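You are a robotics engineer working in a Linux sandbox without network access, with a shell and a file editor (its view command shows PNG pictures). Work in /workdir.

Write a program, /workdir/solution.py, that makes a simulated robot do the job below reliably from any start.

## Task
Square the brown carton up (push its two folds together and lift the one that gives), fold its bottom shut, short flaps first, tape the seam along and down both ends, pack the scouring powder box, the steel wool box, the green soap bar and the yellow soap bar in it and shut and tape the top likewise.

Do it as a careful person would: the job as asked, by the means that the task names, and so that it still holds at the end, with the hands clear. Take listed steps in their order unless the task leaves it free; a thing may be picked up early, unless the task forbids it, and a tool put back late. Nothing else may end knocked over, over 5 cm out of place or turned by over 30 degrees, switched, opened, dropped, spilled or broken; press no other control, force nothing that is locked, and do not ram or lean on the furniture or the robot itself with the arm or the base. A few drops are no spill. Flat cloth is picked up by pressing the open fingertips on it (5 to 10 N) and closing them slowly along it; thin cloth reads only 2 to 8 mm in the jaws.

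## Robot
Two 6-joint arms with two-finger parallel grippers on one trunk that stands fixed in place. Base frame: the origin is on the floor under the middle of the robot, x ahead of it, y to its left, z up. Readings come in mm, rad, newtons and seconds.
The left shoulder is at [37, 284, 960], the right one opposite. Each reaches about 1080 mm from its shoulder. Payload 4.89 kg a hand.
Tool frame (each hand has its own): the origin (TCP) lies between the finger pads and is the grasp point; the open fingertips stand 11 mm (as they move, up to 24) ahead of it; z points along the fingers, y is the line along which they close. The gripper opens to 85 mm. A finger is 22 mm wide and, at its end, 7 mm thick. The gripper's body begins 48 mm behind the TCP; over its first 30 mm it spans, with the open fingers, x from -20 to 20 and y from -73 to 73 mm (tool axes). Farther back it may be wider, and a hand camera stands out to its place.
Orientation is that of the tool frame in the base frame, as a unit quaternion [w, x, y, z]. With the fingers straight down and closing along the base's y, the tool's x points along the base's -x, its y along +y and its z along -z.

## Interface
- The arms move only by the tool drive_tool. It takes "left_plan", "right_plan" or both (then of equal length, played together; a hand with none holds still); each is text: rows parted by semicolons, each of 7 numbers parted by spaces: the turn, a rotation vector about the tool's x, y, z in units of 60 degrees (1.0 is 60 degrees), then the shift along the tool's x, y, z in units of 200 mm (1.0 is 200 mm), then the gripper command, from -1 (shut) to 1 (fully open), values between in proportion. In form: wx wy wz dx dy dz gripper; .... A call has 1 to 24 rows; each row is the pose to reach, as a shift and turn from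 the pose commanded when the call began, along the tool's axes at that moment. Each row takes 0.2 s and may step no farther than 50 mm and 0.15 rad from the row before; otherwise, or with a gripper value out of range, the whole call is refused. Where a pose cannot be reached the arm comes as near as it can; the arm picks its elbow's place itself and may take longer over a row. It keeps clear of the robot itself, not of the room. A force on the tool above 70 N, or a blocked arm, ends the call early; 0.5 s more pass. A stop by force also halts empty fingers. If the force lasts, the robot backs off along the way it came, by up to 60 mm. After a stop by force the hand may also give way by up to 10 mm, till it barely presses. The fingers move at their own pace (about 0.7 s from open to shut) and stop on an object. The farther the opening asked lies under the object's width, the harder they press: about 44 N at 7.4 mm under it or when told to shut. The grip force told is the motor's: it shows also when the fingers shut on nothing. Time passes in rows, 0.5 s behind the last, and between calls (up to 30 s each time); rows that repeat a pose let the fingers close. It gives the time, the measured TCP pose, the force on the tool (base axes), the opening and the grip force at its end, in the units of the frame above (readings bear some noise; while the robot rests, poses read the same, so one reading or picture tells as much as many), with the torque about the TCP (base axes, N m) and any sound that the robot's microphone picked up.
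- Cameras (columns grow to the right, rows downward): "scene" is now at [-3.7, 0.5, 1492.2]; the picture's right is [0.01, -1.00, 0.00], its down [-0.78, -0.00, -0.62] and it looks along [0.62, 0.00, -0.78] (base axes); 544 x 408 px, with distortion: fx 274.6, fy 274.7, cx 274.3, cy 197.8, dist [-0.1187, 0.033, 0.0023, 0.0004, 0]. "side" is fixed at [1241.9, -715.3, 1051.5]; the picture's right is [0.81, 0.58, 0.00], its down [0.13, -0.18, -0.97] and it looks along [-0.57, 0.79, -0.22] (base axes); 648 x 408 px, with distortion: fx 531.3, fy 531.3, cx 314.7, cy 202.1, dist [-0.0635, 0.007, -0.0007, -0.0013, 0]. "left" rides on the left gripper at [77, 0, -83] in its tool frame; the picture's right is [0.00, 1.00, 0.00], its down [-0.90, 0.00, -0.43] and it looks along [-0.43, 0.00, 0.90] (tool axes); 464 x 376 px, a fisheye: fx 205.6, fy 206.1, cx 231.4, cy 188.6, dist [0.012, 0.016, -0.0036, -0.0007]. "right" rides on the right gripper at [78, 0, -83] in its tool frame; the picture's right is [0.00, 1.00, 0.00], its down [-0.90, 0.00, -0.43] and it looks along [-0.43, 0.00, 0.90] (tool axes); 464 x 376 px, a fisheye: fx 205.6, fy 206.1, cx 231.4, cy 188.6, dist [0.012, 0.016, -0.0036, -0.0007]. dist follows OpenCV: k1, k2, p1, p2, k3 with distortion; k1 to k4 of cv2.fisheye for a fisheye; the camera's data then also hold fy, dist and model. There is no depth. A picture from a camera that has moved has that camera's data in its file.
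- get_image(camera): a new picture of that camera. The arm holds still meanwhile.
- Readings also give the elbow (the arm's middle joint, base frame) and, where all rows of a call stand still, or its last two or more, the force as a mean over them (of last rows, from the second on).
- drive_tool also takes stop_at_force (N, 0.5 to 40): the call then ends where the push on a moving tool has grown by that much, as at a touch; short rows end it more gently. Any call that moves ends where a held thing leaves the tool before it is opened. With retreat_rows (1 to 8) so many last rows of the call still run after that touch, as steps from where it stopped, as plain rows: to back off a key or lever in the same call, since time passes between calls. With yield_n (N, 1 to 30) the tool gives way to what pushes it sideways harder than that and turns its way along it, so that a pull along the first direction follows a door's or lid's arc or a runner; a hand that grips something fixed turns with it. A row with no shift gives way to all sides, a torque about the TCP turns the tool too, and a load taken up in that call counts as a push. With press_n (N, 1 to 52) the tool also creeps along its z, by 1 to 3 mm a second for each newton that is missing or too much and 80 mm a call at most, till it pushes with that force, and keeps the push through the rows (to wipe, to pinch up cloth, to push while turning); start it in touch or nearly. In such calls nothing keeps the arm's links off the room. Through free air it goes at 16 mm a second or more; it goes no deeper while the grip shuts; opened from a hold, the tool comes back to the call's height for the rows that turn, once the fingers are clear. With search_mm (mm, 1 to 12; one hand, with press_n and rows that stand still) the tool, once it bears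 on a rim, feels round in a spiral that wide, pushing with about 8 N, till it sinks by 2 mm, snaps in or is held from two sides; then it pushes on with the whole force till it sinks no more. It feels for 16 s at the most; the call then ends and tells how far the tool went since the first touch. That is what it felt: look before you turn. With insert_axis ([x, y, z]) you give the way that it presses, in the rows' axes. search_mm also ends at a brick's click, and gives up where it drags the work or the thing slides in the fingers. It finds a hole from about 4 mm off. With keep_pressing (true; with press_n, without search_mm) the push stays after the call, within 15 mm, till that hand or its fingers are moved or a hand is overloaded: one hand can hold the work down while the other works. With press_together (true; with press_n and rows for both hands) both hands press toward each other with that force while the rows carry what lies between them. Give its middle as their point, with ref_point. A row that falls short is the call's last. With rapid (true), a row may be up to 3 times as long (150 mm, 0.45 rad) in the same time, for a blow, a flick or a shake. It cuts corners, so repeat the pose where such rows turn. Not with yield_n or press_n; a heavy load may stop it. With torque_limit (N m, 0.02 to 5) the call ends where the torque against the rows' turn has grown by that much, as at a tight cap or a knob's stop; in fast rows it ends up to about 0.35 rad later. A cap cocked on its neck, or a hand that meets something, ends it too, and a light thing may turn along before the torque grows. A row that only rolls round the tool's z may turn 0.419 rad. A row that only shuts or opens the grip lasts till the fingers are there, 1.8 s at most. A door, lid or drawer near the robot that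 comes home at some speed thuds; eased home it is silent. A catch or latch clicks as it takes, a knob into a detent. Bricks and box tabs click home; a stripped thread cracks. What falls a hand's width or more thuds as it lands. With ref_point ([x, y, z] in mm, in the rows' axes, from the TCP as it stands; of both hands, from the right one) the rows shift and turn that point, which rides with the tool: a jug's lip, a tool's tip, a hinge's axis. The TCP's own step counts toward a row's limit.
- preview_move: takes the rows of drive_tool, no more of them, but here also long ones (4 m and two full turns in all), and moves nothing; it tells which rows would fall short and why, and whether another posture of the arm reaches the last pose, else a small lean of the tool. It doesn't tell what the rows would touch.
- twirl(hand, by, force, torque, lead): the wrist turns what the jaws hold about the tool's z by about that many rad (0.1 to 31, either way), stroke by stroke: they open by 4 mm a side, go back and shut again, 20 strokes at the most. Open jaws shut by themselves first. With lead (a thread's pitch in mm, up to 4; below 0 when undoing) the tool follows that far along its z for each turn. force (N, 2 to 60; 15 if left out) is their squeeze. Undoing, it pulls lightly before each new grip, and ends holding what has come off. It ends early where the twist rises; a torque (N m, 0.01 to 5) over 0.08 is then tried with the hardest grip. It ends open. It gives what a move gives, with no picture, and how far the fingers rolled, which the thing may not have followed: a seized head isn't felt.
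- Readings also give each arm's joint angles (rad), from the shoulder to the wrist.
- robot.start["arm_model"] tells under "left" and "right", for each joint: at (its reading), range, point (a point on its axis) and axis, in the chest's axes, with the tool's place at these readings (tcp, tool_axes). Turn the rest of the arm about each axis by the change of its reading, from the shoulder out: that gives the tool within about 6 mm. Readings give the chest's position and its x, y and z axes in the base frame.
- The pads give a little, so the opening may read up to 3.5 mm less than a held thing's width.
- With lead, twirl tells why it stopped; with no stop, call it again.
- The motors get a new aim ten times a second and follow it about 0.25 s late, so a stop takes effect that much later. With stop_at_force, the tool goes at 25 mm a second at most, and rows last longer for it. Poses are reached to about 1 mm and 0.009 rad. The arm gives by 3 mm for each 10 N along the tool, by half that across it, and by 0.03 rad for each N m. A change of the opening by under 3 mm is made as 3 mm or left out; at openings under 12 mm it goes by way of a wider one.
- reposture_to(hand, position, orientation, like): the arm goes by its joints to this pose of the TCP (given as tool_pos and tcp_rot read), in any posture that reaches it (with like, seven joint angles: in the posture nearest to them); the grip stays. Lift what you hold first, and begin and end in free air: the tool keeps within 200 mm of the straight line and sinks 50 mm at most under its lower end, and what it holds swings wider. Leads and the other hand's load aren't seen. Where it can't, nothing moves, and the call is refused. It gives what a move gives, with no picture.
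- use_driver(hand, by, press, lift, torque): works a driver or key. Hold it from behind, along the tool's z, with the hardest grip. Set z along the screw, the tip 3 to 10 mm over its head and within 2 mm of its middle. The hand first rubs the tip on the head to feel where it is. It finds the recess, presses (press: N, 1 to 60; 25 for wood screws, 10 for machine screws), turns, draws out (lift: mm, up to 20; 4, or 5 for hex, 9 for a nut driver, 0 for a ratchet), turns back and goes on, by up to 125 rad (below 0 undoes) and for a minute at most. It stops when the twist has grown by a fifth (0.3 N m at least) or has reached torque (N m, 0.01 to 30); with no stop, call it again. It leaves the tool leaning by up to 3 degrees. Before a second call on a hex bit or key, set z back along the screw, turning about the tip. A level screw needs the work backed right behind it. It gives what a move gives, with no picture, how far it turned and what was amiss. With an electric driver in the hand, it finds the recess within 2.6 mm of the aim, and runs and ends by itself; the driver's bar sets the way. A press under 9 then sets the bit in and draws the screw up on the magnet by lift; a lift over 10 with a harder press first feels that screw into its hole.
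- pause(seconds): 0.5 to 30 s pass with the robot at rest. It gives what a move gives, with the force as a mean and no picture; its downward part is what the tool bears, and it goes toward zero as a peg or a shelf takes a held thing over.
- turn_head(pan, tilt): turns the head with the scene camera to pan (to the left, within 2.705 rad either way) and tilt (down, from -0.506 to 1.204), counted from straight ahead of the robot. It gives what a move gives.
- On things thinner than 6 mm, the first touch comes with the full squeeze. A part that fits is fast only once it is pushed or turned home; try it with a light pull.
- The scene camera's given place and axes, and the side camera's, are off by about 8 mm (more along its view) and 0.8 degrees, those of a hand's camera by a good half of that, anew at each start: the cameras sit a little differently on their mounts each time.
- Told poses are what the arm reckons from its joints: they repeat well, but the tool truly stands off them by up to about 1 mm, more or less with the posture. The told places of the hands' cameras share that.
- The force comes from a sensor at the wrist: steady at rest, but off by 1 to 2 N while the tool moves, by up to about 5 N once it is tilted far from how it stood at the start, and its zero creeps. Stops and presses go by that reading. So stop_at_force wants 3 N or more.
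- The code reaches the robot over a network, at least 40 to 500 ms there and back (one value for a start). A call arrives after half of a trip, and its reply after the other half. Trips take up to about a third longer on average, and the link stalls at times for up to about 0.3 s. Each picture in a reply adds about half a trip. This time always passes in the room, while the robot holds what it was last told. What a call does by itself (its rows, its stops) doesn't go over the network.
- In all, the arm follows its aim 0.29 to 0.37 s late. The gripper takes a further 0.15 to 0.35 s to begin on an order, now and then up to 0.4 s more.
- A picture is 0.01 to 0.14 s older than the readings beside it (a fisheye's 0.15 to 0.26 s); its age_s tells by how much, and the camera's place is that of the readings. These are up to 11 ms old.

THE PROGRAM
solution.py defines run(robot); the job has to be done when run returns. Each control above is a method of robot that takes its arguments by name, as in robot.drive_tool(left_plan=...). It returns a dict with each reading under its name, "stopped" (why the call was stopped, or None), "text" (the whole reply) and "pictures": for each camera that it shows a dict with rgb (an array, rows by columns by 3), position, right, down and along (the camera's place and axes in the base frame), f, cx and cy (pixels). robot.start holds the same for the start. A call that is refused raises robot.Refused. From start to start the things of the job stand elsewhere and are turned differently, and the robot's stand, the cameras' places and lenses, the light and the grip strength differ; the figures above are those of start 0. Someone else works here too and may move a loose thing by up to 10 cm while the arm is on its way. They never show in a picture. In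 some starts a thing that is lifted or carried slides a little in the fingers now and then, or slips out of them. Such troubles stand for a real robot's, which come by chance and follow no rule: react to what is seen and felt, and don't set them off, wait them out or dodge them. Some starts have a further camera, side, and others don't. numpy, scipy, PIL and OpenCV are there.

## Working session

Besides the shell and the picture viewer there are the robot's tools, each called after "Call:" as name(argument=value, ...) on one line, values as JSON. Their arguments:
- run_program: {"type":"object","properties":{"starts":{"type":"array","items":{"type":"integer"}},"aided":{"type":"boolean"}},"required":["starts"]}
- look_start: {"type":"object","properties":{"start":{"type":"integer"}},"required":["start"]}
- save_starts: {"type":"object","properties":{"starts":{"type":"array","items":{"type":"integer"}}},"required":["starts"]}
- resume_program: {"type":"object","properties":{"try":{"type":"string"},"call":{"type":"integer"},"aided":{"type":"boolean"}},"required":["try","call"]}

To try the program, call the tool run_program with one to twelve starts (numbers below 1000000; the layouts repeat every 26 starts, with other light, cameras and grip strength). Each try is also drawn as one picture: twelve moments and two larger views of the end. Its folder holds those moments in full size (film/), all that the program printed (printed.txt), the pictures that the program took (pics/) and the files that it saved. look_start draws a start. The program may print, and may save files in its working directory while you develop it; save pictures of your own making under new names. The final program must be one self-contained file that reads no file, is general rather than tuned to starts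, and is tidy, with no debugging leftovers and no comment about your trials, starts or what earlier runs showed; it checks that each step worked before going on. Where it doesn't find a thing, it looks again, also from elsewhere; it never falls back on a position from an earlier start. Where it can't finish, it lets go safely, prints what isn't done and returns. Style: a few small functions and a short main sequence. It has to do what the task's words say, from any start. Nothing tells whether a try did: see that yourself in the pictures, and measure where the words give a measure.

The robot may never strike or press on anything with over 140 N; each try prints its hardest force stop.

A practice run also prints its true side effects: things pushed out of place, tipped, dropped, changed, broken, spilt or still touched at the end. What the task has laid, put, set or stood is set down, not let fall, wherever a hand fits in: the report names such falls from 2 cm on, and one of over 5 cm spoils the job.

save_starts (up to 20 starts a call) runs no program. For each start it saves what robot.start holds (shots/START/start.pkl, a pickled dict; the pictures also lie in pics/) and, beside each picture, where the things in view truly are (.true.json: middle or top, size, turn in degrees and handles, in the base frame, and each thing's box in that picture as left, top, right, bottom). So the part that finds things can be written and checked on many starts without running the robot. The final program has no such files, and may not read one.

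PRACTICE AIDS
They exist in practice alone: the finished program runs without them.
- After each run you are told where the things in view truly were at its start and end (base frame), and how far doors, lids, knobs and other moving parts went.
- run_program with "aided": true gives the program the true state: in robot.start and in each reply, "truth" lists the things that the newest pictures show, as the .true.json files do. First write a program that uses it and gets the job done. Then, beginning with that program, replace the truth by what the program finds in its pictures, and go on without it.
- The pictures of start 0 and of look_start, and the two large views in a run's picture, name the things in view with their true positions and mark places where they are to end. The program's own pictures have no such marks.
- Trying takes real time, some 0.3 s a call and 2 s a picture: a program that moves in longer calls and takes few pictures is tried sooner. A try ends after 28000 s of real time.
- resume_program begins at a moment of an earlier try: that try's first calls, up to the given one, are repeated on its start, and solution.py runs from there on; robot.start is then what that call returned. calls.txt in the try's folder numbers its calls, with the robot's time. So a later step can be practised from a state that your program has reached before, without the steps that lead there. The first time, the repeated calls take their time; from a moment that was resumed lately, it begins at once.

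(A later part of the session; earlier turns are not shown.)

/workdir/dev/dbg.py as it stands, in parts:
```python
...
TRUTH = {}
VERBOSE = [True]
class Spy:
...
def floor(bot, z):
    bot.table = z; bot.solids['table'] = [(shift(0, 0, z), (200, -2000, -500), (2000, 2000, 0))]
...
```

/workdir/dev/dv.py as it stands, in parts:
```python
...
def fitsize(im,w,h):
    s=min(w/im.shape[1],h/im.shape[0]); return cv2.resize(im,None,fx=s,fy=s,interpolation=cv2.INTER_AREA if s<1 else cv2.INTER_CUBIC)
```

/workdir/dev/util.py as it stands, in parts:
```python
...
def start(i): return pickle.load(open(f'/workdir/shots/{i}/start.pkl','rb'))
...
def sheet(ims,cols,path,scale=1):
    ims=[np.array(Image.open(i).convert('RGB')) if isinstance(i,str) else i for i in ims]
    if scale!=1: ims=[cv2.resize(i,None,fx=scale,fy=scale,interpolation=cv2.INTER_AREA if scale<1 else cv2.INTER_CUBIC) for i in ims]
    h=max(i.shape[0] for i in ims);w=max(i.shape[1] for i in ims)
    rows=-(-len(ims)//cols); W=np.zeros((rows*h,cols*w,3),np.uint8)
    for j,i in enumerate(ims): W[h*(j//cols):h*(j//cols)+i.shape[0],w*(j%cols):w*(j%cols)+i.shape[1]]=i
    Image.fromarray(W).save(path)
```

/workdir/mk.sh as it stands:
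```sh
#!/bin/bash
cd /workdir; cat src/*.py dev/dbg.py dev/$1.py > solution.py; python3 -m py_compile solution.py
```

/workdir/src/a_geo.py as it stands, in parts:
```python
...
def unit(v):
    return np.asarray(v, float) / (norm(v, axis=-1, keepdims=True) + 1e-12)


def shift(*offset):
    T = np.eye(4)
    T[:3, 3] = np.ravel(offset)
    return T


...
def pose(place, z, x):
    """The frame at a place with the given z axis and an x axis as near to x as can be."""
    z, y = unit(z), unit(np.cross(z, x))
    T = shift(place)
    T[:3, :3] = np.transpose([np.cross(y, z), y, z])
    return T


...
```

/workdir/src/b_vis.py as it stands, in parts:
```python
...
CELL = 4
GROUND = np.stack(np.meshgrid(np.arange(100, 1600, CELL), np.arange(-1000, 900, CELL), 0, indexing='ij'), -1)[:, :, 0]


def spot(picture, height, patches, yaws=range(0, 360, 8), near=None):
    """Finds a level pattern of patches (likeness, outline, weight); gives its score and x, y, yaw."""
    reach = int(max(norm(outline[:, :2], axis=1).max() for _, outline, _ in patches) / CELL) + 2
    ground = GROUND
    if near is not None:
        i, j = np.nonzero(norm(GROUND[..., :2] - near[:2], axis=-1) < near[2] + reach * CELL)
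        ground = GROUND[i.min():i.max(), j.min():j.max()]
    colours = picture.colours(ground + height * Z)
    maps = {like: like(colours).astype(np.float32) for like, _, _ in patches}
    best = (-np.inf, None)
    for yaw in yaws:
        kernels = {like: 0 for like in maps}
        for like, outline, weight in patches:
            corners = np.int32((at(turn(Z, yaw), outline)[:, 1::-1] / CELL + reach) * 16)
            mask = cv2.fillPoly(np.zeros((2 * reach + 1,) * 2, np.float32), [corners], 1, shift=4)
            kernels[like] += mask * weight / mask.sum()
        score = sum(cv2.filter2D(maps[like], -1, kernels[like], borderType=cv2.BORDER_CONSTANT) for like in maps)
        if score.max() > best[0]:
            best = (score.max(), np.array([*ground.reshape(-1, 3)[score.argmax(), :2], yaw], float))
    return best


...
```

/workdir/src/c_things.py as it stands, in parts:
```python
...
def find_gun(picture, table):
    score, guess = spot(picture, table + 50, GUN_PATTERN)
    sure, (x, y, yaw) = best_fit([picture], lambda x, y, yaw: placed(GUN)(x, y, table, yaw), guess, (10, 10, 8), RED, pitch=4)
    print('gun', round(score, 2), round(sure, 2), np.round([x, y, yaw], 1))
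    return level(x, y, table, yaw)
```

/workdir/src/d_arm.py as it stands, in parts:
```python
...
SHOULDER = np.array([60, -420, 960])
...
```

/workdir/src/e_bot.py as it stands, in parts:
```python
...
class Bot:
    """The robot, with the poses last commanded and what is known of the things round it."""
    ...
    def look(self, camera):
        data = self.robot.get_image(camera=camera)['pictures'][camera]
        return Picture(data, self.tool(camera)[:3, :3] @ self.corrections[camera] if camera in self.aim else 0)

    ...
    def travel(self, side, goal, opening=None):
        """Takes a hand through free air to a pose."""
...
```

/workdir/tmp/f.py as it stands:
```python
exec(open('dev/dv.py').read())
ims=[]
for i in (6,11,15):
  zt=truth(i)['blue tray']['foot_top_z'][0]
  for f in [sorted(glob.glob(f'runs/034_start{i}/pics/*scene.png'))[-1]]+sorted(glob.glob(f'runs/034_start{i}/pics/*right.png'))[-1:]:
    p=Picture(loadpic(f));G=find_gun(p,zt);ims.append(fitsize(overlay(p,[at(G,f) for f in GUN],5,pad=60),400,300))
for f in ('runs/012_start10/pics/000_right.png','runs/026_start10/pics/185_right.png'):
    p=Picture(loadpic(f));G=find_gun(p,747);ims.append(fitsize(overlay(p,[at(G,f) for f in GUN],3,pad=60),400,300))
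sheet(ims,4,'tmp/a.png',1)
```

View /workdir/tmp/a.png

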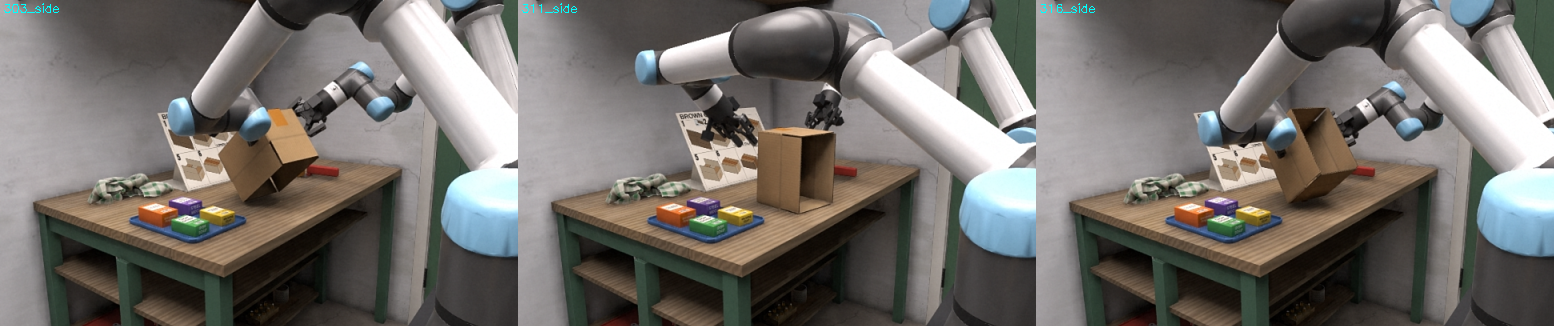

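```bash
cd /workdir
for f in e4 e5 e6 e10 e13; do echo "#### $f"; cat dev/$f.py; done; grep -n "strad" -A3 dev/e11.py | head -20
```

```text
#### e4
def flat_frame(b):
    state(b, ('scene', 'side', 'left'))
    c = b.T['brown carton']; w = b.T['brown carton back wall']
    yaw = np.degrees(np.arctan2(*(np.array(w['pivot']) - c['centre'])[1::-1])) if w['now'] > 120 else c['yaw']
    return shift(c['centre'][0], c['centre'][1], 747) @ turn(Z, yaw) @ shift(-110, 0, 0)

def run(robot):
    b = Bot(robot)
    F = flat_frame(b)
    S = shift(220, 0, 13) @ down(Y*0+(1,0,0)) @ shift(0, 0, -ahead(85))
    b.transit(right=shift(0,0,8) @ F @ S, gr=85)
    b.move(right=shift(0,0,-4) @ F @ S, step=6, hold=1)
    F2 = shift(730, -20, 747) @ turn(Z, -68)
    b.move(right=shift(0,0,-4) @ F2 @ S, step=15, ang=0.05)
    b.move(right=shift(0,0,60) @ F2 @ S)
    F = flat_frame(b)
    print('wanted', F2[:2,3], -68, 'got', F[:2,3], np.degrees(np.arctan2(F[1,0],F[0,0])))
    def L(t): return F @ shift(-3, 0, 1.5 + 22 * sind(t)) @ turn(Y, -t) @ down(-X) @ shift(11, 0, -ahead(40))
    def R(x, z, t=0): return F @ shift(x, 0, z) @ turn(Y, t) @ down(X) @ shift(11, 0, 10 - ahead(40))
    b.transit(left=L(0), right=R(378, 11.5), gl=40, gr=40)
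    b.move(right=R(350, 11.5), stop_at_force=5, step=3)
    x0 = at(inv(F) @ b.aim['right'], -11, 0, 0)[0]; print(x0)
    b.move(right=[R(x0 - 6, 12), R(x0 - 12, 23)], step=4)
    for d in (15, 18, 21, 24, 28):
        b.move(right=R(x0 - d, 23), hold=1); state(b)
        if b.T['brown carton back wall']['now'] < 176: break
    def arc(th, pre=0):
        c = np.array([220 + 150*cosd(th), 150*sind(th)])
        u = unit(c)
        p = np.array([x0 - 370, 4.5]) + c + u * (pre + np.interp(th, [7, 12, 20, 40, 90], [-19, -13, -8, -3, 3]))
        return R(p[0], p[1] - np.interp(th, [30, 90], [0, 5]), -np.degrees(np.arctan2(u[1], u[0])) + 3)
    ts = [12, 16, 20, 25, 30, 40, 50, 60, 70, 80, 90, 98]
    b.move(right=[arc(t) for t in ts], left=[L(np.interp(t, [35, 98], [0, 36])) for t in ts], step=20, hold=1)
    state(b)
    b.move(right=[arc(98, 10), arc(70, 35), arc(35, 40)], step=30)
    F = flat_frame(b)
    P = F @ shift(110, -114, 4) @ turn(X, 42) @ down(-Y) @ shift(-11, 0, -ahead(40))
    def push(th, r=135):
        p = np.array([220, 4]) + r * np.array([cosd(th), sind(th)]) + 4 * np.array([sind(th), -cosd(th)])
        if th < 90: p = np.array([220 + 150 * cosd(th) + 4 * sind(th), 4 + 150 * sind(th) - 15])
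        return R(p[0], p[1] + 10)
    b.transit(left=shift(0,0,8) @ P, right=shift(F[:3,0]*15) @ push(36), lift=40)
    b.move(left=shift(0,0,-10) @ P, stop_at_force=5, step=3)
    b.move(left=shift(0,0,-5) @ b.aim['left'])
    b.move(right=[push(t) for t in np.linspace(40, 146, 16)], hold=1)
    state(b)
    b.move(right=[push(t) for t in np.linspace(140, 70, 8)])
    state(b)
#### e5
def flat_frame(b):
    state(b, ('scene', 'side', 'left'))
    c = b.T['brown carton']; w = b.T['brown carton back wall']
    yaw = np.degrees(np.arctan2(*(np.array(w['pivot']) - c['centre'])[1::-1])) if w['now'] > 120 else c['yaw']
    return shift(c['centre'][0], c['centre'][1], 747) @ turn(Z, yaw) @ shift(-110, 0, 0)

def run(robot):
    b = Bot(robot)
    F = flat_frame(b)
    def R(x, z, t=0): return F @ shift(x, 0, z) @ turn(Y, t) @ down(X) @ shift(11, 0, 10 - ahead(40))
    b.move(left=b.aim['left'] @ shift(0, 0, -200))
    F = flat_frame(b)
    P = F @ shift(110, -114, 4) @ turn(X, 42) @ down(-Y) @ shift(-11, 0, -ahead(40))
    def push(th, r=135):
        p = np.array([220, 4]) + r * np.array([cosd(th), sind(th)]) + 4 * np.array([sind(th), -cosd(th)])
        if th < 90: p = np.array([220 + 150 * cosd(th) + 4 * sind(th), 4 + 150 * sind(th) - 15])
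        return R(p[0], p[1] + 10)
    b.transit(left=shift(-F[:3,0]*110) @ P @ shift(0, 0, -110), right=shift(F[:3,0]*15) @ push(36), lift=30)
    b.move(left=P @ shift(0,0,-80))
    b.move(left=[shift(0,0,8) @ P])
    state(b, ('side', 'left'))
    b.move(left=shift(0,0,-10) @ P, stop_at_force=5, step=3)
    b.move(left=shift(0,0,-6) @ b.aim['left'])
    b.move(right=[push(t) for t in np.linspace(40, 100, 9)], hold=1)
    state(b, ('side', 'left'))
    b.move(right=[push(t) for t in np.linspace(100, 146, 7)], hold=1)
    state(b, ('side', 'left'))
    b.move(right=[push(t) for t in np.linspace(140, 70, 8)])
    state(b, ('side', 'left'))
#### e6
def frame(b):
    state(b, ('side', 'left'))
    c = b.T['brown carton']
    return shift(c['centre'][0], c['centre'][1], 747) @ turn(Z, c['yaw']) @ shift(-110, 0, 0)

def run(robot):
    b = Bot(robot)
    F = frame(b)
    def R(x, z, t=0): return F @ shift(x, 0, z) @ turn(Y, t) @ down(X) @ shift(11, 0, 10 - ahead(40))
    def push(th, r=135):
        p = np.array([220, 4]) + r * np.array([cosd(th), sind(th)]) + 4 * np.array([sind(th), -cosd(th)])
        if th < 90: p = np.array([220 + 150 * cosd(th) + 4 * sind(th), 4 + 150 * sind(th) - 15])
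        return R(p[0], p[1] + 10)
    b.move(right=[push(t) for t in np.linspace(105, 65, 5)])
    state(b)
    robot.pause(seconds=5); state(b)
    for dwell in (0, 0, 10):
        b.move(right=[push(t) for t in np.linspace(70, 135, 7)], hold=1)
        state(b)
        if dwell: r = robot.pause(seconds=dwell); print(r['right_wrist_force'])
        b.move(right=[push(t) for t in np.linspace(130, 65, 7)])
        state(b)
#### e10
def run(robot):
    b = Bot(robot)
    G = upside(b, ('side', 'scene'))
    def hold(z): return G @ shift(0, -25, z) @ down(-Y) @ shift(0, 0, -ahead(85))
    P = G @ shift(-97, 77, 177 + 55) @ turn(Y, -55) @ down(-X)
    def fold(t): return G @ turn(X, t, (0, 77, 177)) @ inv(G) @ P
    b.move(left=[shift(0,0,40) @ b.aim['left'], shift(0,0,70) @ P @ shift(0,0,-80), P @ shift(0,0,-60)], gl=30)
    b.transit(right=hold(265), gr=85, lift=20)
    b.move(right=hold(174), left=P, step=20); state(b)
    b.move(gl=0, hold=2)
    b.move(left=[fold(t) for t in np.linspace(5, 30, 5)], hold=1); state(b)
    b.move(left=[fold(t) for t in np.linspace(35, 55, 4)], hold=1); state(b, ('side', 'scene', 'left', 'right'))
    b.move(left=fold(35))
    b.move(gl=25, hold=1)
    b.move(left=b.aim['left'] @ shift(0,0,-55)); state(b)
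    def press(th, s, lean, pre=0, r=50, u=0):
        return G @ turn(Z, 0 if s > 0 else 180) @ shift(u * s, 77 - r * sind(th) + 2 * cosd(th), 177 + r * cosd(th) + 2 * sind(th) - pre) @ turn(X, -lean) @ down(Y) @ shift(0, 0, -ahead(40) - 11 * sind(lean))
    def lp(th, pre=0, r=50):
        return G @ shift(-90, 77 - r * sind(th) + 12 * cosd(th), 177 + r * cosd(th) + 2 * sind(th) - pre) @ turn(Y, -45) @ down(-X) @ shift(-11, 0, -ahead(0))
    b.move(left=[shift(G[:3,1]*35) @ b.aim['left'], lp(15)], gl=0)
    b.move(left=[lp(t) for t in np.linspace(25, 90, 6)], hold=1); state(b)
    b.move(left=lp(90, 5), hold=1); state(b, ('side', 'scene'))
    b.move(right=hold(275))
    b.move(right=[shift(0,0,50) @ press(-25, -1, 0), press(-25, -1, 0)], gr=40)
    b.move(right=[press(t, -1, 0, r=60) for t in np.linspace(-20, 30, 6)], hold=1); state(b)
    b.move(right=[press(t, -1, 0, r=60) for t in np.linspace(40, 90, 6)], hold=1); state(b, ('side', 'scene', 'right'))
    b.move(right=[press(t, -1, 0, r=60) for t in np.linspace(80, 10, 6)], left=[lp(t) for t in np.linspace(80, 10, 6)], hold=1); state(b, ('side', 'scene', 'right'))
#### e13
def run(robot):
    b = Bot(robot)
    b.grip['left'] = 80
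    G = upside(b, ('side',))
    SHOW[:] = ['red tape gun']
    GR = shift(-42, -19, 0) @ turn(Y, -34) @ down(X)
    def gun(u, z, be): return gun_at(G, u, z, be) @ GR
    b.move(left=shift(0,0,-11) @ b.aim['left'], right=gun(140, 110, 95), hold=1)
    b.move(right=gun(124, 110, 95), step=4, hold=2)
    for z in (120, 130, 140, 150, 160, 170): b.move(right=gun(124, z, 95), step=10)
    state(b)
    b.move(right=[gun(126, 180, 95), gun(126, 192, 95), gun(118, 198, 95), gun(108, 198, 92), gun(104, 190, 90)], step=8, hold=1)
    for u in (90, 75, 60): b.move(right=gun(u, 190, 90), step=8)
    state(b, ('side', 'left'))
    side = G @ shift(0, 52, 179) @ turn(X, -45) @ down(Y) @ shift(-11, 0, -ahead(60))
    b.move(left=[b.aim['left'] @ shift(0, 0, -40), shift(0,0,30) @ side], gl=60)
    b.move(left=shift(0,0,-8) @ side, step=15, hold=1)
    for u in (20, -20, -60, -104): b.move(right=gun(u, 190, np.interp(u, [-104, 60], [50, 90])), step=15)
    state(b)
    b.move(right=[gun(-112, 192, 50), gun(-125, 192, 40), gun(-132, 180, 30), gun(-128, 168, 25)], step=20)
    b.move(right=gun(-122, 168, 25), step=4, hold=1)
    for z in (155, 140, 125, 110): b.move(right=gun(-122, z, 25), step=8)
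    state(b, ('side', 'left'))
    for be in (35, 42, 48, 54): b.move(right=gun(-125, 110, be))
    b.move(right=gun(-170, 130, 54), step=15, hold=1)
    b.move(right=shift(-30,-250,50) @ b.aim['right'], left=shift(0,0,80) @ b.aim['left'])
    b.transit(left=G @ cam_pose(np.array([-200, 0, 330.]), (-60, 0, 150), -X), lift=20)
    state(b, ('side', 'left'))
17:    def strad(z): return G @ shift(-20, 0, z) @ turn(Y, -20) @ down(-X) @ shift(-11, 0, -ahead(80))
18:    b.transit(left=strad(245), gl=80, lift=20)
19:    b.move(left=strad(174), step=15, right=g @ GRASP, hold=1)
20-    b.move(gr=0, hold=2)
21-    b.move(right=shift(0,0,200) @ g @ GRASP, step=25)
22-    G = upside(b, ('side', 'scene', 'right'))
```

```bash
cd /workdir && cut -c1-200 runs/025_start10/printed.txt | sed 's/err\[[^]]*\] [0-9.]*//g; s/own carton//' | tail -n 30; echo; cut -c1-200 runs/024_start10/printed.txt | sed 's/err\[[^]]*\] [0-9.]*//g; s/own carton//' | tail -n 12
```

```text
   STATE carton [687.0, -247.0, 874.0] y-43.0 t90 babo=-1.4 bato=1.4 bawa=91.6 frbo=-0.7 frto=-0.2 lebo=76.9 leto=1.2 lewa=88.4 ribo=81.4 riwa=88.4
t=209.1 n=7 | l p[ 593.   97. 1048.]  F[-0.2 -0.3 -1.3] w40.0  
t=214.2 n=20 | r p[ 687. -247. 1027.]  F[ 0.1  0.4 -0.4] w40.0  
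t=216.1 n=4 | r p[ 688. -246. 1022.]  F[-0.9  0.6 14.1] w40.7  
   STATE carton [687.0, -247.0, 874.0] y-43.0 t90 babo=-1.4 bawa=91.6 frbo=-0.3 frto=-0.2 lebo=76.9 leto=1.2 lewa=88.4 ribo=81.4 rito=-0.1 riwa=88.4
t=218.7 n=4 | r p[ 700. -233. 1020.]  F[-2.9 -0.6 14.9] w40.7  
   STATE carton [690.0, -244.0, 874.0] y-43.0 t90 babo=-1.4 bawa=90.4 frbo=11.0 frto=-3.0 lebo=77.2 leto=1.2 lewa=89.6 ribo=81.4 rito=-0.1 riwa=89.6
t=222.0 n=5 | r p[ 717. -215. 1016.]  F[-3.6 -1.2 25.6] w42.5  
   STATE carton [702.0, -231.0, 871.0] y-43.0 t90 babo=-1.4 bawa=89.5 frbo=16.1 frto=-17.0 lebo=77.9 leto=1.2 lewa=90.5 ribo=81.7 rito=-0.1 riwa=90.5
t=225.0 n=6 | r p[ 733. -202. 1015.]  F[-0.6  0.   9.6] w44.4 stopped in row 5 (right hand): the force on the tool passed its limit at 83 N (the readings are from after the st
   STATE carton [715.0, -216.0, 873.0] y-44.0 t90 babo=-1.4 bawa=89.7 frbo=14.8 frto=-11.1 lebo=77.8 leto=-0.5 lewa=90.3 ribo=81.7 rito=1.3 riwa=90.3
t=229.5 n=7 | r p[ 705. -228. 1017.]  F[ 0.4  0.7 -0.3] w40.3  {'stops so far': '1, the hardest at 83 N'}
   STATE carton [720.0, -207.0, 873.0] y-44.0 t90 babo=-1.4 bawa=90.2 frbo=4.1 frto=-6.7 lebo=76.9 leto=0.9 lewa=89.8 ribo=81.6 rito=-0.1 riwa=89.8
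t=232.9 n=6 | r p[ 737. -193.  926.]  F[-0.2 -0.2 -0.4] w40.3  {'stops so far': '1, the hardest at 83 N'}
   STATE carton [745.0, -181.0, 873.0] y-43.0 t90 babo=-1.3 bawa=90.6 frbo=5.0 frto=-6.8 lebo=76.8 leto=0.9 lewa=89.4 ribo=81.6 rito=-0.1 riwa=89.4
t=236.4 n=6 | r p[ 705. -228. 1017.]  F[ 0.4  0.5 -0.5] w40.3  {'stops so far': '1, the hardest at 83 N'}
   STATE carton [745.0, -181.0, 873.0] y-43.0 t90 babo=-1.3 bawa=90.6 frbo=5.0 frto=-6.8 lebo=76.8 leto=0.9 lewa=89.4 ribo=81.6 rito=-0.1 riwa=89.4

Traceback (most recent call last):
  File "solution.py", line 215, in run
    b.transit(left=edge(90, 0, -6), lift=40)
    ~~~~~~~~~^^^^^^^^^^^^^^^^^^^^^^^^^^^^^^^
  File "solution.py", line 162, in transit
    assert qa is not None and qb is not None, 'unreachable'
           ^^^^^^^^^^^^^^^^^^^^^^^^^^^^^^^^^
AssertionError: unreachable
```

```bash
cd /workdir && cut -c1-260 runs/026_start10/printed.txt | sed 's/err\[[^]]*\] [0-9.]*//g; s/own carton//; s/{.*//' | grep -v "^$" | sed -n '3,26p'| cut -c1-150
```

```text
t=213.8 n=20 | r p[ 722. -208. 1023.]  F[ 0.1  0.  -0.3] w85.1  
t=215.9 n=5 | l p[720. -68. 979.]  F[ 2.2  1.  -1. ] w30.0 | r p[ 723. -208.  932.]  F[-0.1  0.5  1.8] w85.1  
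   STATE carton [687.0, -247.0, 874.0] y-43.0 t90 babo=-1.4 bato=1.4 bawa=91.6 frbo=-0.7 frto=-0.2 lebo=90.6 leto=1.2 lewa=88.4 ribo=90.3 riwa=88.4
t=218.8 n=3 | l p[720. -68. 979.]  F[ 1.9  0.1 -0.8] w3.7  
t=221.1 n=6 | l p[702. -87. 973.]  F[2.7 1.5 2.2] w3.7  
   STATE carton [686.0, -246.0, 874.0] y-43.0 t90 babo=28.7 bato=1.3 bawa=91.8 frbo=-0.7 frto=0.5 lebo=90.8 leto=1.2 lewa=88.2 ribo=90.4 riwa=88.2
t=223.8 n=5 | l p[ 690. -101.  956.]  F[2.8 0.4 4.7] w3.7  
   STATE carton [687.0, -246.0, 874.0] y-43.0 t90 babo=54.3 bato=1.2 bawa=91.9 frbo=-0.7 lebo=90.8 leto=1.2 lewa=88.1 ribo=90.5 riwa=88.1
t=228.1 n=3 | l p[699. -90. 969.]  F[ 2.3 -0.3  2.9] w3.7  
t=229.9 n=2 | l p[699. -90. 969.]  F[ 1.5  0.4 -0.5] w24.8  
t=231.4 n=2 | l p[654. -73. 995.]  F[ 2.1  0.6 -0.2] w24.8  
   STATE carton [687.0, -245.0, 874.0] y-43.0 t90 babo=28.3 bato=1.2 bawa=92.0 frbo=-0.7 frto=0.2 lebo=90.7 leto=1.2 lewa=88.0 ribo=90.4 riwa=88.0
t=234.4 n=6 | l p[718. -66. 998.]  F[ 1.6  0.5 -0.6] w0.0  
t=236.8 n=7 | l p[ 685. -102.  954.]  F[4.  2.4 5.3] w0.0  
   STATE carton [683.0, -249.0, 874.0] y-43.0 t90 babo=85.3 bato=-1.5 bawa=92.0 frbo=-0.7 frto=4.0 lebo=90.3 leto=1.2 lewa=88.0 ribo=90.0 riwa=88.0
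t=238.9 n=2 | l p[ 685. -102.  950.]  F[3.4 1.3 7.1] w0.0  
   STATE carton [683.0, -249.0, 874.0] y-43.0 t90 babo=90.3 bato=-1.5 bawa=92.0 frbo=-0.7 frto=4.0 lebo=90.3 leto=1.2 lewa=88.0 ribo=90.0 riwa=88.0
t=241.8 n=3 | r p[ 722. -208. 1033.]  F[ 0.2  0.1 -0.5] w85.1  
t=243.7 n=4 | r p[ 671. -264.  989.]  F[0.3 0.3 0.1] w39.6  
t=246.2 n=7 | r p[ 706. -227. 1000.]  F[-1.9 -4.3  3.2] w41.4  
   STATE carton [724.0, -239.0, 880.0] y-29.0 t90 babo=90.3 bato=5.0 bawa=92.6 frbo=16.3 frto=0.5 lebo=90.0 leto=1.2 lewa=87.4 ribo=90.0 riwa=87.4
t=250.0 n=7 | r p[ 730. -204.  956.]  F[ 1.7 -3.6 15.9] w43.7  
   STATE carton [767.0, -221.0, 874.0] y-11.0 t90 babo=90.3 bato=3.0 bawa=92.6 frbo=46.5 frto=0.8 lebo=90.0 leto=1.2 lewa=87.4 ribo=90.0 riwa=87.4
t=253.4 n=7 | l p[696. -90. 978.]  F[ 1.5  1.  -0.4] w0.0 | r p[ 719. -212.  980.]  F[0.2 0.3 0. ] w40.3 stopped in row 3 (right hand): the held thing
```

```bash
cd /workdir
python3 - <<'E'
import re
s=open('src/b_vis.py').read()
s=s.replace("np.arange(100, 1600, CELL), np.arange(-1000, 900, CELL)","np.arange(100, 1900, CELL), np.arange(-1100, 1000, CELL)")
s=s.replace('''    ground = GROUND
    if near is not None:
        i, j = np.nonzero(norm(GROUND[..., :2] - near[:2], axis=-1) < near[2] + reach * CELL)
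        ground = GROUND[i.min():i.max(), j.min():j.max()]
''','''    i, j = np.nonzero(norm(GROUND[..., :2] - near[:2], axis=-1) < within + reach * CELL)
    ground = GROUND[i.min():i.max(), j.min():j.max()]
    allowed = norm(ground[..., :2] - near[:2], axis=-1) < within
''')
s=s.replace("def spot(picture, height, patches, yaws=range(0, 360, 8), near=None):","def spot(picture, height, patches, yaws, near=(800, 0), within=800):")
s=s.replace("        if score.max() > best[0]:","        score *= allowed\n        if score.max() > best[0]:")
open('src/b_vis.py','w').write(s)
s=open('src/c_things.py').read()
s=s.replace("GUN_PATTERN)","GUN_PATTERN, range(0, 360, 8))")
open('src/c_things.py','w').write(s)
E
cat > dev/x3.py <<'E'
VERBOSE[0] = False
def run(robot):
    bot = Bot(Spy(robot))
    floor(bot, 745)
    bot.travel(L, pose((440, 330, 1090), (0.45, -0.3, -0.85), -X))
    bot.travel(R, pose((470, -420, 1090), (0.45, 0.3, -0.85), -X))
    bot.robot.turn_head(pan=0.0, tilt=0.8)
    for c in ('scene', L, R): bot.look(c)
    c = TRUTH.get('brown carton back wall') or TRUTH['brown carton']
    c = np.array(c['centre'])
    d = unit(np.r_[unit(c[:2] - SHOULDER[:2]) * 0.4, -1])
    bot.travel(R, pose(c - 400 * d, d, -X) @ shift(-77, 0, 83))
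    bot.look(R)
E
./mk.sh x3; python3 - <<'E'
exec(open('/workdir/dev/dv.py').read())
print(np.array([np.r_[start(i)['left_tool_pos'],start(i)['right_tool_pos']] for i in range(26)]).astype(int).T)
E
```

```text
[[ 520  710  617  525  544  541  638  610  572  532  509  516  547  615  548  542  647  537  540  666  674  545  691  623  688  627]
 [ 207  220  227  194  133  258  264  203  437  176  233  300  368  228  229  429  169  359  149  196  225  128  264  203  205  195]
 [1058  980  977  969 1030  985 1038 1079  999 1065 1047 1075  981 1052 1064 1013 1022  984 1071 1020 1020 1021 1001 1018  977 1045]
 [ 674  654  528  603  667  583  646  629  582  566  588  540  542  526  571  700  631  699  645  580  557  558  560  647  596  703]
 [-348 -341 -188 -385 -396 -178 -320 -319 -179 -293 -333 -149 -141 -195 -309 -200 -284 -289 -311 -299 -230 -293 -246 -345 -288 -396]
 [ 995  995 1042 1018 1044 1010  977 1051 1018 1053 1006 1040 1012 1064 1051  989 1039 1033 1005 1065 1032 1041 1057 1029 1006  985]]
```

```bash
cd /workdir && sed -i 's/^    bot.travel(L, pose((440/    bot.move({s: shift(0, 0, 1090 - bot.aim[s][2, 3]) @ bot.aim[s] for s in (L, R)})\n&/' dev/x3.py && ./mk.sh x3
```

```text
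(no output)
```

Call:
run_program(starts=[1,8,14,20,21], aided=true)

```text
start 1: the program ran to its end; ended at 10 s after 9 calls; force stops 0; side effects: none; picture: runs/037_start1/film.png
truly, at the start (base frame, mm): brown carton middle [791.0, -155.0, 735.0], turned -42.0 degrees; scouring powder box middle [678.0, 153.0, 757.0], turned -48.0 degrees; brown carton inside top [761.0, -188.0, 812.0], turned -42.0 degrees; steel wool box middle [746.0, 80.0, 756.0], turned -44.0 degrees; green soap bar middle [587.0, 68.0, 753.0], turned -45.0 degrees; yellow soap bar middle [656.0, -5.0, 753.0], turned -50.0 degrees; blue tray middle [667.0, 74.0, 740.0], turned -47.0 degrees; brown carton front bottom flap middle [731.0, -221.0, 735.0], turned to 0.0 degrees (shut 90.0, open 0.0); brown carton left bottom flap middle [708.0, -194.0, 742.0], turned to 0.0 degrees (shut 90.0, open 0.0); brown carton back bottom flap middle [843.0, -321.0, 744.0], turned to 0.0 degrees (shut 90.0, open 0.0); brown carton right bottom flap middle [872.0, -342.0, 738.0], turned to -0.0 degrees (shut 90.0, open 0.0); checked towel middle [949.0, 312.0, 759.0], its own corners [[906.0, 402.0, 734.0], [949.0, 298.0, 734.0], [998.0, 213.0, 734.0], [984.0, 394.0, 734.0]], 23% lying open; brown carton left wall middle [765.0, -131.0, 742.0], turned to 2.0 degrees (shut 90.0, open 0.0); brown carton back wall middle [902.0, -255.0, 744.0], turned to 178.0 degrees (shut 90.0, open 0.0); brown carton right wall middle [929.0, -279.0, 738.0], turned to 2.0 degrees (shut 90.0, open 0.0); brown carton left top flap middle [822.0, -68.0, 742.0], turned to 0.0 degrees (shut 90.0, open 0.0)
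truly, at the end (base frame, mm): scouring powder box middle [678.0, 153.0, 757.0], turned -48.0 degrees; brown carton inside top [761.0, -188.0, 812.0], turned -42.0 degrees; steel wool box middle [746.0, 80.0, 756.0], turned -44.0 degrees; green soap bar middle [587.0, 68.0, 753.0], turned -45.0 degrees; yellow soap bar middle [656.0, -5.0, 753.0], turned -50.0 degrees; brown carton back bottom flap middle [843.0, -321.0, 744.0], turned to 0.0 degrees (shut 90.0, open 0.0); brown carton back wall middle [902.0, -255.0, 744.0], turned to 178.0 degrees (shut 90.0, open 0.0); brown carton right bottom flap middle [872.0, -342.0, 738.0], turned to -0.0 degrees (shut 90.0, open 0.0); brown carton right wall middle [929.0, -279.0, 738.0], turned to 2.0 degrees (shut 90.0, open 0.0); brown carton back top flap middle [962.0, -189.0, 744.0], turned to 0.0 degrees (shut 90.0, open 0.0); brown carton right top flap middle [985.0, -215.0, 738.0], turned to -0.0 degrees (shut 90.0, open 0.0); brown carton front bottom flap middle [731.0, -221.0, 735.0], turned to 0.0 degrees (shut 90.0, open 0.0); brown carton left bottom flap middle [708.0, -194.0, 742.0], turned to 0.0 degrees (shut 90.0, open 0.0); brown carton left wall middle [765.0, -131.0, 742.0], turned to 2.0 degrees (shut 90.0, open 0.0); brown carton front top flap middle [850.0, -89.0, 735.0], turned to 0.0 degrees (shut 90.0, open 0.0); brown carton left top flap middle [822.0, -68.0, 742.0], turned to 0.0 degrees (shut 90.0, open 0.0)
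truly, parts that move: brown carton front bottom flap turns from 90 (shut) to 0 (open) degrees: 0 at the start, 0 to 0 on the way, 0 at the end; brown carton left bottom flap turns from 90 (shut) to 0 (open) degrees: 0 at the start, 0 to 0 on the way, 0 at the end; brown carton back bottom flap turns from 90 (shut) to 0 (open) degrees: 0 at the start, 0 to 0 on the way, 0 at the end; brown carton right bottom flap turns from 90 (shut) to 0 (open) degrees: -0 at the start, -0 to -0 on the way, -0 at the end; brown carton left wall turns from 90 (shut) to 0 (open) degrees: 2 at the start, 2 to 2 on the way, 2 at the end; brown carton back wall turns from 90 (shut) to 0 (open) degrees: 178 at the start, 178 to 178 on the way, 178 at the end; brown carton right wall turns from 90 (shut) to 0 (open) degrees: 2 at the start, 2 to 2 on the way, 2 at the end; brown carton left top flap turns from 90 (shut) to 0 (open) degrees: 0 at the start, 0 to 0 on the way, 0 at the end

start 8: the program ran to its end; ended at 11 s after 9 calls; force stops 0; side effects: none; picture: runs/037_start8/film.png
truly, at the start (base frame, mm): brown carton middle [707.0, 99.0, 738.0], turned -9.0 degrees; scouring powder box middle [354.0, 205.0, 759.0], turned 2.0 degrees; brown carton inside top [701.0, 54.0, 815.0], turned -9.0 degrees; steel wool box middle [454.0, 211.0, 758.0], turned 6.0 degrees; green soap bar middle [361.0, 82.0, 755.0], turned 5.0 degrees; yellow soap bar middle [461.0, 87.0, 755.0], turned 0.0 degrees; checked towel middle [439.0, 519.0, 762.0], its own corners [[345.0, 552.0, 737.0], [449.0, 509.0, 737.0], [544.0, 485.0, 737.0], [405.0, 601.0, 737.0]], 23% lying open; carton leaflet middle [817.0, 464.0, 869.0], turned 4.0 degrees; brown carton left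 bottom flap middle [660.0, 20.0, 745.0], turned to 0.0 degrees (shut 90.0, open 0.0); brown carton front bottom flap middle [694.0, 11.0, 738.0], turned to 0.0 degrees (shut 90.0, open 0.0); brown carton left top flap middle [685.0, 188.0, 745.0], turned to 0.0 degrees (shut 90.0, open 0.0); brown carton front top flap middle [721.0, 186.0, 738.0], turned to 0.0 degrees (shut 90.0, open 0.0); brown carton left wall middle [673.0, 104.0, 745.0], turned to 2.0 degrees (shut 90.0, open 0.0); brown carton back bottom flap middle [843.0, -11.0, 747.0], turned to 0.0 degrees (shut 90.0, open 0.0); blue tray middle [407.0, 146.0, 743.0], turned 3.0 degrees
truly, at the end (base frame, mm): brown carton middle [707.0, 99.0, 738.0], turned -9.0 degrees; scouring powder box middle [354.0, 205.0, 759.0], turned 2.0 degrees; brown carton inside top [701.0, 54.0, 815.0], turned -9.0 degrees; steel wool box middle [454.0, 211.0, 758.0], turned 6.0 degrees; green soap bar middle [361.0, 82.0, 755.0], turned 5.0 degrees; yellow soap bar middle [461.0, 87.0, 755.0], turned 0.0 degrees; brown carton left bottom flap middle [660.0, 20.0, 745.0], turned to 0.0 degrees (shut 90.0, open 0.0); brown carton front bottom flap middle [694.0, 11.0, 738.0], turned to 0.0 degrees (shut 90.0, open 0.0); brown carton left wall middle [673.0, 104.0, 745.0], turned to 2.0 degrees (shut 90.0, open 0.0); brown carton back bottom flap middle [843.0, -11.0, 747.0], turned to 0.0 degrees (shut 90.0, open 0.0); brown carton left top flap middle [685.0, 188.0, 745.0], turned to 0.0 degrees (shut 90.0, open 0.0); brown carton back wall middle [856.0, 76.0, 747.0], turned to 178.0 degrees (shut 90.0, open 0.0); brown carton front top flap middle [721.0, 186.0, 738.0], turned to 0.0 degrees (shut 90.0, open 0.0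); checked towel middle [439.0, 519.0, 762.0], its own corners [[345.0, 552.0, 737.0], [449.0, 509.0, 737.0], [544.0, 485.0, 737.0], [405.0, 601.0, 737.0]], 23% lying open; brown carton back top flap middle [869.0, 164.0, 747.0], turned to 0.0 degrees (shut 90.0, open 0.0); blue tray middle [407.0, 146.0, 743.0], turned 3.0 degrees
truly, parts that move: brown carton left bottom flap turns from 90 (shut) to 0 (open) degrees: 0 at the start, 0 to 0 on the way, 0 at the end; brown carton front bottom flap turns from 90 (shut) to 0 (open) degrees: 0 at the start, 0 to 0 on the way, 0 at the end; brown carton left top flap turns from 90 (shut) to 0 (open) degrees: 0 at the start, 0 to 0 on the way, 0 at the end; brown carton front top flap turns from 90 (shut) to 0 (open) degrees: 0 at the start, 0 to 0 on the way, 0 at the end; brown carton left wall turns from 90 (shut) to 0 (open) degrees: 2 at the start, 2 to 2 on the way, 2 at the end; brown carton back bottom flap turns from 90 (shut) to 0 (open) degrees: 0 at the start, 0 to 0 on the way, 0 at the end; brown carton back wall turns from 90 (shut) to 0 (open) degrees: 178 at the start, 178 to 178 on the way, 178 at the end; brown carton back top flap turns from 90 (shut) to 0 (open) degrees: 0 at the start, 0 to 0 on the way, 0 at the end

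start 14: the program ran to its end; ended at 10 s after 9 calls; force stops 0; side effects: none; picture: runs/037_start14/film.png
truly, at the start (base frame, mm): brown carton middle [665.0, -32.0, 745.0], turned 28.0 degrees; scouring powder box middle [341.0, 32.0, 766.0], turned 2.0 degrees; brown carton inside top [687.0, -71.0, 821.0], turned 28.0 degrees; steel wool box middle [441.0, 36.0, 765.0], turned 6.0 degrees; green soap bar middle [347.0, -92.0, 762.0], turned 5.0 degrees; yellow soap bar middle [447.0, -87.0, 762.0], turned 0.0 degrees; checked towel middle [466.0, 365.0, 768.0], its own corners [[378.0, 411.0, 744.0], [475.0, 355.0, 744.0], [566.0, 318.0, 744.0], [444.0, 452.0, 744.0]], 23% lying open; brown carton left bottom flap middle [675.0, -124.0, 751.0], turned to 0.0 degrees (shut 90.0, open 0.0); brown carton front top flap middle [623.0, 46.0, 745.0], turned to 0.0 degrees (shut 90.0, open 0.0); brown carton left top flap middle [594.0, 26.0, 751.0], turned to 0.0 degrees (shut 90.0, open 0.0); carton leaflet middle [843.0, 297.0, 876.0], turned -9.0 degrees; brown carton back top flap middle [755.0, 117.0, 754.0], turned to 0.0 degrees (shut 90.0, open 0.0); brown carton front bottom flap middle [708.0, -110.0, 745.0], turned to 0.0 degrees (shut 90.0, open 0.0); brown carton left wall middle [635.0, -49.0, 751.0], turned to 2.0 degrees (shut 90.0, open 0.0); blue tray middle [394.0, -28.0, 749.0], turned 3.0 degrees; brown carton back wall middle [797.0, 39.0, 754.0], turned to 178.0 degrees (shut 90.0, open 0.0)
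truly, at the end (base frame, mm): scouring powder box middle [341.0, 32.0, 766.0], turned 2.0 degrees; brown carton inside top [687.0, -71.0, 821.0], turned 28.0 degrees; steel wool box middle [441.0, 36.0, 765.0], turned 6.0 degrees; green soap bar middle [347.0, -92.0, 762.0], turned 5.0 degrees; yellow soap bar middle [447.0, -87.0, 762.0], turned 0.0 degrees; checked towel middle [466.0, 365.0, 768.0], its own corners [[378.0, 411.0, 744.0], [475.0, 355.0, 744.0], [566.0, 318.0, 744.0], [444.0, 452.0, 744.0]], 23% lying open; brown carton back bottom flap middle [840.0, -39.0, 754.0], turned to 0.0 degrees (shut 90.0, open 0.0); brown carton back wall middle [797.0, 39.0, 754.0], turned to 178.0 degrees (shut 90.0, open 0.0); brown carton right bottom flap middle [869.0, -19.0, 747.0], turned to -0.0 degrees (shut 90.0, open 0.0); brown carton front bottom flap middle [708.0, -110.0, 745.0], turned to 0.0 degrees (shut 90.0, open 0.0); brown carton left bottom flap middle [675.0, -124.0, 751.0], turned to 0.0 degrees (shut 90.0, open 0.0); brown carton left wall middle [635.0, -49.0, 751.0], turned to 2.0 degrees (shut 90.0, open 0.0); brown carton back top flap middle [755.0, 117.0, 754.0], turned to 0.0 degrees (shut 90.0, open 0.0); brown carton front top flap middle [623.0, 46.0, 745.0], turned to 0.0 degrees (shut 90.0, open 0.0); brown carton left top flap middle [594.0, 26.0, 751.0], turned to 0.0 degrees (shut 90.0, open 0.0); carton leaflet middle [843.0, 297.0, 876.0], turned -9.0 degrees
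truly, parts that move: brown carton left bottom flap turns from 90 (shut) to 0 (open) degrees: 0 at the start, 0 to 0 on the way, 0 at the end; brown carton front top flap turns from 90 (shut) to 0 (open) degrees: 0 at the start, 0 to 0 on the way, 0 at the end; brown carton left top flap turns from 90 (shut) to 0 (open) degrees: 0 at the start, 0 to 0 on the way, 0 at the end; brown carton back top flap turns from 90 (shut) to 0 (open) degrees: 0 at the start, 0 to 0 on the way, 0 at the end; brown carton front bottom flap turns from 90 (shut) to 0 (open) degrees: 0 at the start, 0 to 0 on the way, 0 at the end; brown carton left wall turns from 90 (shut) to 0 (open) degrees: 2 at the start, 2 to 2 on the way, 2 at the end; brown carton back wall turns from 90 (shut) to 0 (open) degrees: 178 at the start, 178 to 178 on the way, 178 at the end; brown carton back bottom flap turns from 90 (shut) to 0 (open) degrees: 0 at the start, 0 to 0 on the way, 0 at the end

start 20: the program ran to its end; ended at 11 s after 9 calls; force stops 0; side effects: none; picture: runs/037_start20/film.png
truly, at the start (base frame, mm): brown carton middle [826.0, -190.0, 749.0], turned -65.0 degrees; scouring powder box middle [940.0, 149.0, 770.0], turned -94.0 degrees; brown carton inside top [785.0, -209.0, 826.0], turned -65.0 degrees; steel wool box middle [935.0, 49.0, 769.0], turned -90.0 degrees; green soap bar middle [816.0, 155.0, 766.0], turned -91.0 degrees; yellow soap bar middle [811.0, 55.0, 766.0], turned -96.0 degrees; brown carton left bottom flap middle [734.0, -194.0, 756.0], turned to 0.0 degrees (shut 90.0, open 0.0); brown carton front bottom flap middle [745.0, -228.0, 749.0], turned to 0.0 degrees (shut 90.0, open 0.0); blue tray middle [876.0, 102.0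, 754.0], turned -93.0 degrees; brown carton left wall middle [811.0, -158.0, 756.0], turned to 2.0 degrees (shut 90.0, open 0.0); brown carton back bottom flap middle [809.0, -363.0, 758.0], turned to 0.0 degrees (shut 90.0, open 0.0); brown carton back wall middle [890.0, -325.0, 758.0], turned to 178.0 degrees (shut 90.0, open 0.0); brown carton left top flap middle [888.0, -122.0, 756.0], turned to 0.0 degrees (shut 90.0, open 0.0)
truly, at the end (base frame, mm): scouring powder box middle [940.0, 149.0, 770.0], turned -94.0 degrees; brown carton inside top [785.0, -209.0, 826.0], turned -65.0 degrees; steel wool box middle [935.0, 49.0, 769.0], turned -90.0 degrees; green soap bar middle [816.0, 155.0, 766.0], turned -91.0 degrees; yellow soap bar middle [811.0, 55.0, 766.0], turned -96.0 degrees; brown carton back bottom flap middle [809.0, -363.0, 758.0], turned to 0.0 degrees (shut 90.0, open 0.0); brown carton back wall middle [890.0, -325.0, 758.0], turned to 178.0 degrees (shut 90.0, open 0.0); brown carton back top flap middle [970.0, -288.0, 758.0], turned to 0.0 degrees (shut 90.0, open 0.0); brown carton front bottom flap middle [745.0, -228.0, 749.0], turned to 0.0 degrees (shut 90.0, open 0.0); brown carton left bottom flap middle [734.0, -194.0, 756.0], turned to 0.0 degrees (shut 90.0, open 0.0); brown carton left wall middle [811.0, -158.0, 756.0], turned to 2.0 degrees (shut 90.0, open 0.0); brown carton front top flap middle [906.0, -152.0, 749.0], turned to 0.0 degrees (shut 90.0, open 0.0); red tape gun middle [929.0, -570.0, 776.0], turned 13.0 degrees; brown carton left top flap middle [888.0, -122.0, 756.0], turned to 0.0 degrees (shut 90.0, open 0.0)
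truly, parts that move: brown carton left bottom flap turns from 90 (shut) to 0 (open) degrees: 0 at the start, 0 to 0 on the way, 0 at the end; brown carton front bottom flap turns from 90 (shut) to 0 (open) degrees: 0 at the start, 0 to 0 on the way, 0 at the end; brown carton left wall turns from 90 (shut) to 0 (open) degrees: 2 at the start, 2 to 2 on the way, 2 at the end; brown carton back bottom flap turns from 90 (shut) to 0 (open) degrees: 0 at the start, 0 to 0 on the way, 0 at the end; brown carton back wall turns from 90 (shut) to 0 (open) degrees: 178 at the start, 178 to 178 on the way, 178 at the end; brown carton left top flap turns from 90 (shut) to 0 (open) degrees: 0 at the start, 0 to 0 on the way, 0 at the end; brown carton back top flap turns from 90 (shut) to 0 (open) degrees: 0 at the start, 0 to 0 on the way, 0 at the end; brown carton front top flap turns from 90 (shut) to 0 (open) degrees: 0 at the start, 0 to 0 on the way, 0 at the end

start 21: the program ran to its end; ended at 10 s after 9 calls; force stops 0; side effects: none; picture: runs/037_start21/film.png
truly, at the start (base frame, mm): scouring powder box middle [395.0, 44.0, 755.0], turned -12.0 degrees; brown carton inside top [718.0, -166.0, 810.0], turned 12.0 degrees; steel wool box middle [493.0, 24.0, 754.0], turned -8.0 degrees; green soap bar middle [370.0, -78.0, 751.0], turned -9.0 degrees; yellow soap bar middle [468.0, -98.0, 751.0], turned -14.0 degrees; brown carton left bottom flap middle [692.0, -213.0, 740.0], turned to 0.0 degrees (shut 90.0, open 0.0); blue tray middle [432.0, -27.0, 738.0], turned -11.0 degrees; brown carton left top flap middle [656.0, -47.0, 740.0], turned to 0.0 degrees (shut 90.0, open 0.0); checked towel middle [521.0, 357.0, 757.0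], its own corners [[433.0, 403.0, 733.0], [529.0, 346.0, 733.0], [620.0, 309.0, 733.0], [499.0, 444.0, 733.0]], 23% lying open; brown carton front top flap middle [689.0, -35.0, 734.0], turned to 0.0 degrees (shut 90.0, open 0.0); brown carton front bottom flap middle [728.0, -209.0, 734.0], turned to 0.0 degrees (shut 90.0, open 0.0); brown carton left wall middle [674.0, -130.0, 740.0], turned to 2.0 degrees (shut 90.0, open 0.0); carton leaflet middle [875.0, 276.0, 864.0], turned -5.0 degrees; brown carton back top flap middle [835.0, -3.0, 743.0], turned to 0.0 degrees (shut 90.0, open 0.0)
truly, at the end (base frame, mm): brown carton middle [708.0, -122.0, 734.0], turned 12.0 degrees; scouring powder box middle [395.0, 44.0, 755.0], turned -12.0 degrees; brown carton inside top [718.0, -166.0, 810.0], turned 12.0 degrees; steel wool box middle [493.0, 24.0, 754.0], turned -8.0 degrees; green soap bar middle [370.0, -78.0, 751.0], turned -9.0 degrees; yellow soap bar middle [468.0, -98.0, 751.0], turned -14.0 degrees; brown carton left bottom flap middle [692.0, -213.0, 740.0], turned to 0.0 degrees (shut 90.0, open 0.0); brown carton left wall middle [674.0, -130.0, 740.0], turned to 2.0 degrees (shut 90.0, open 0.0); brown carton front bottom flap middle [728.0, -209.0, 734.0], turned to 0.0 degrees (shut 90.0, open 0.0); brown carton left top flap middle [656.0, -47.0, 740.0], turned to 0.0 degrees (shut 90.0, open 0.0); checked towel middle [521.0, 357.0, 757.0], its own corners [[433.0, 403.0, 733.0], [529.0, 346.0, 733.0], [620.0, 309.0, 733.0], [499.0, 444.0, 733.0]], 23% lying open; brown carton front top flap middle [689.0, -35.0, 734.0], turned to 0.0 degrees (shut 90.0, open 0.0); brown carton back bottom flap middle [874.0, -177.0, 743.0], turned to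 0.0 degrees (shut 90.0, open 0.0); brown carton back wall middle [855.0, -90.0, 743.0], turned to 178.0 degrees (shut 90.0, open 0.0); brown carton back top flap middle [835.0, -3.0, 743.0], turned to 0.0 degrees (shut 90.0, open 0.0); brown carton right bottom flap middle [907.0, -165.0, 736.0], turned to -0.0 degrees (shut 90.0, open 0.0)
truly, parts that move: brown carton left bottom flap turns from 90 (shut) to 0 (open) degrees: 0 at the start, 0 to 0 on the way, 0 at the end; brown carton left top flap turns from 90 (shut) to 0 (open) degrees: 0 at the start, 0 to 0 on the way, 0 at the end; brown carton front top flap turns from 90 (shut) to 0 (open) degrees: 0 at the start, 0 to 0 on the way, 0 at the end; brown carton front bottom flap turns from 90 (shut) to 0 (open) degrees: 0 at the start, 0 to 0 on the way, 0 at the end; brown carton left wall turns from 90 (shut) to 0 (open) degrees: 2 at the start, 2 to 2 on the way, 2 at the end; brown carton back top flap turns from 90 (shut) to 0 (open) degrees: 0 at the start, 0 to 0 on the way, 0 at the end; brown carton back bottom flap turns from 90 (shut) to 0 (open) degrees: 0 at the start, 0 to 0 on the way, 0 at the end; brown carton back wall turns from 90 (shut) to 0 (open) degrees: 178 at the start, 178 to 178 on the way, 178 at the end
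```

```bash
cd /workdir && ls runs/037_start1 && python3 - <<'E'
exec(open('dev/dv.py').read())
ims=[]
for s in (1,14,20):
    for f in sorted(glob.glob(f'runs/037_start{s}/**/look_*.pkl',recursive=True)):
        r=pickle.load(open(f,'rb')); ims.append(list(r['pictures'].values())[0]['rgb'])
sheet([fitsize(i,440,340) for i in ims],4,'tmp/a.png')
E
```

```text
calls.txt
film
film.png
log.txt
look_005_scene.pkl
look_006_left.pkl
look_007_right.pkl
look_009_right.pkl
pics
printed.txt
solution.py
```

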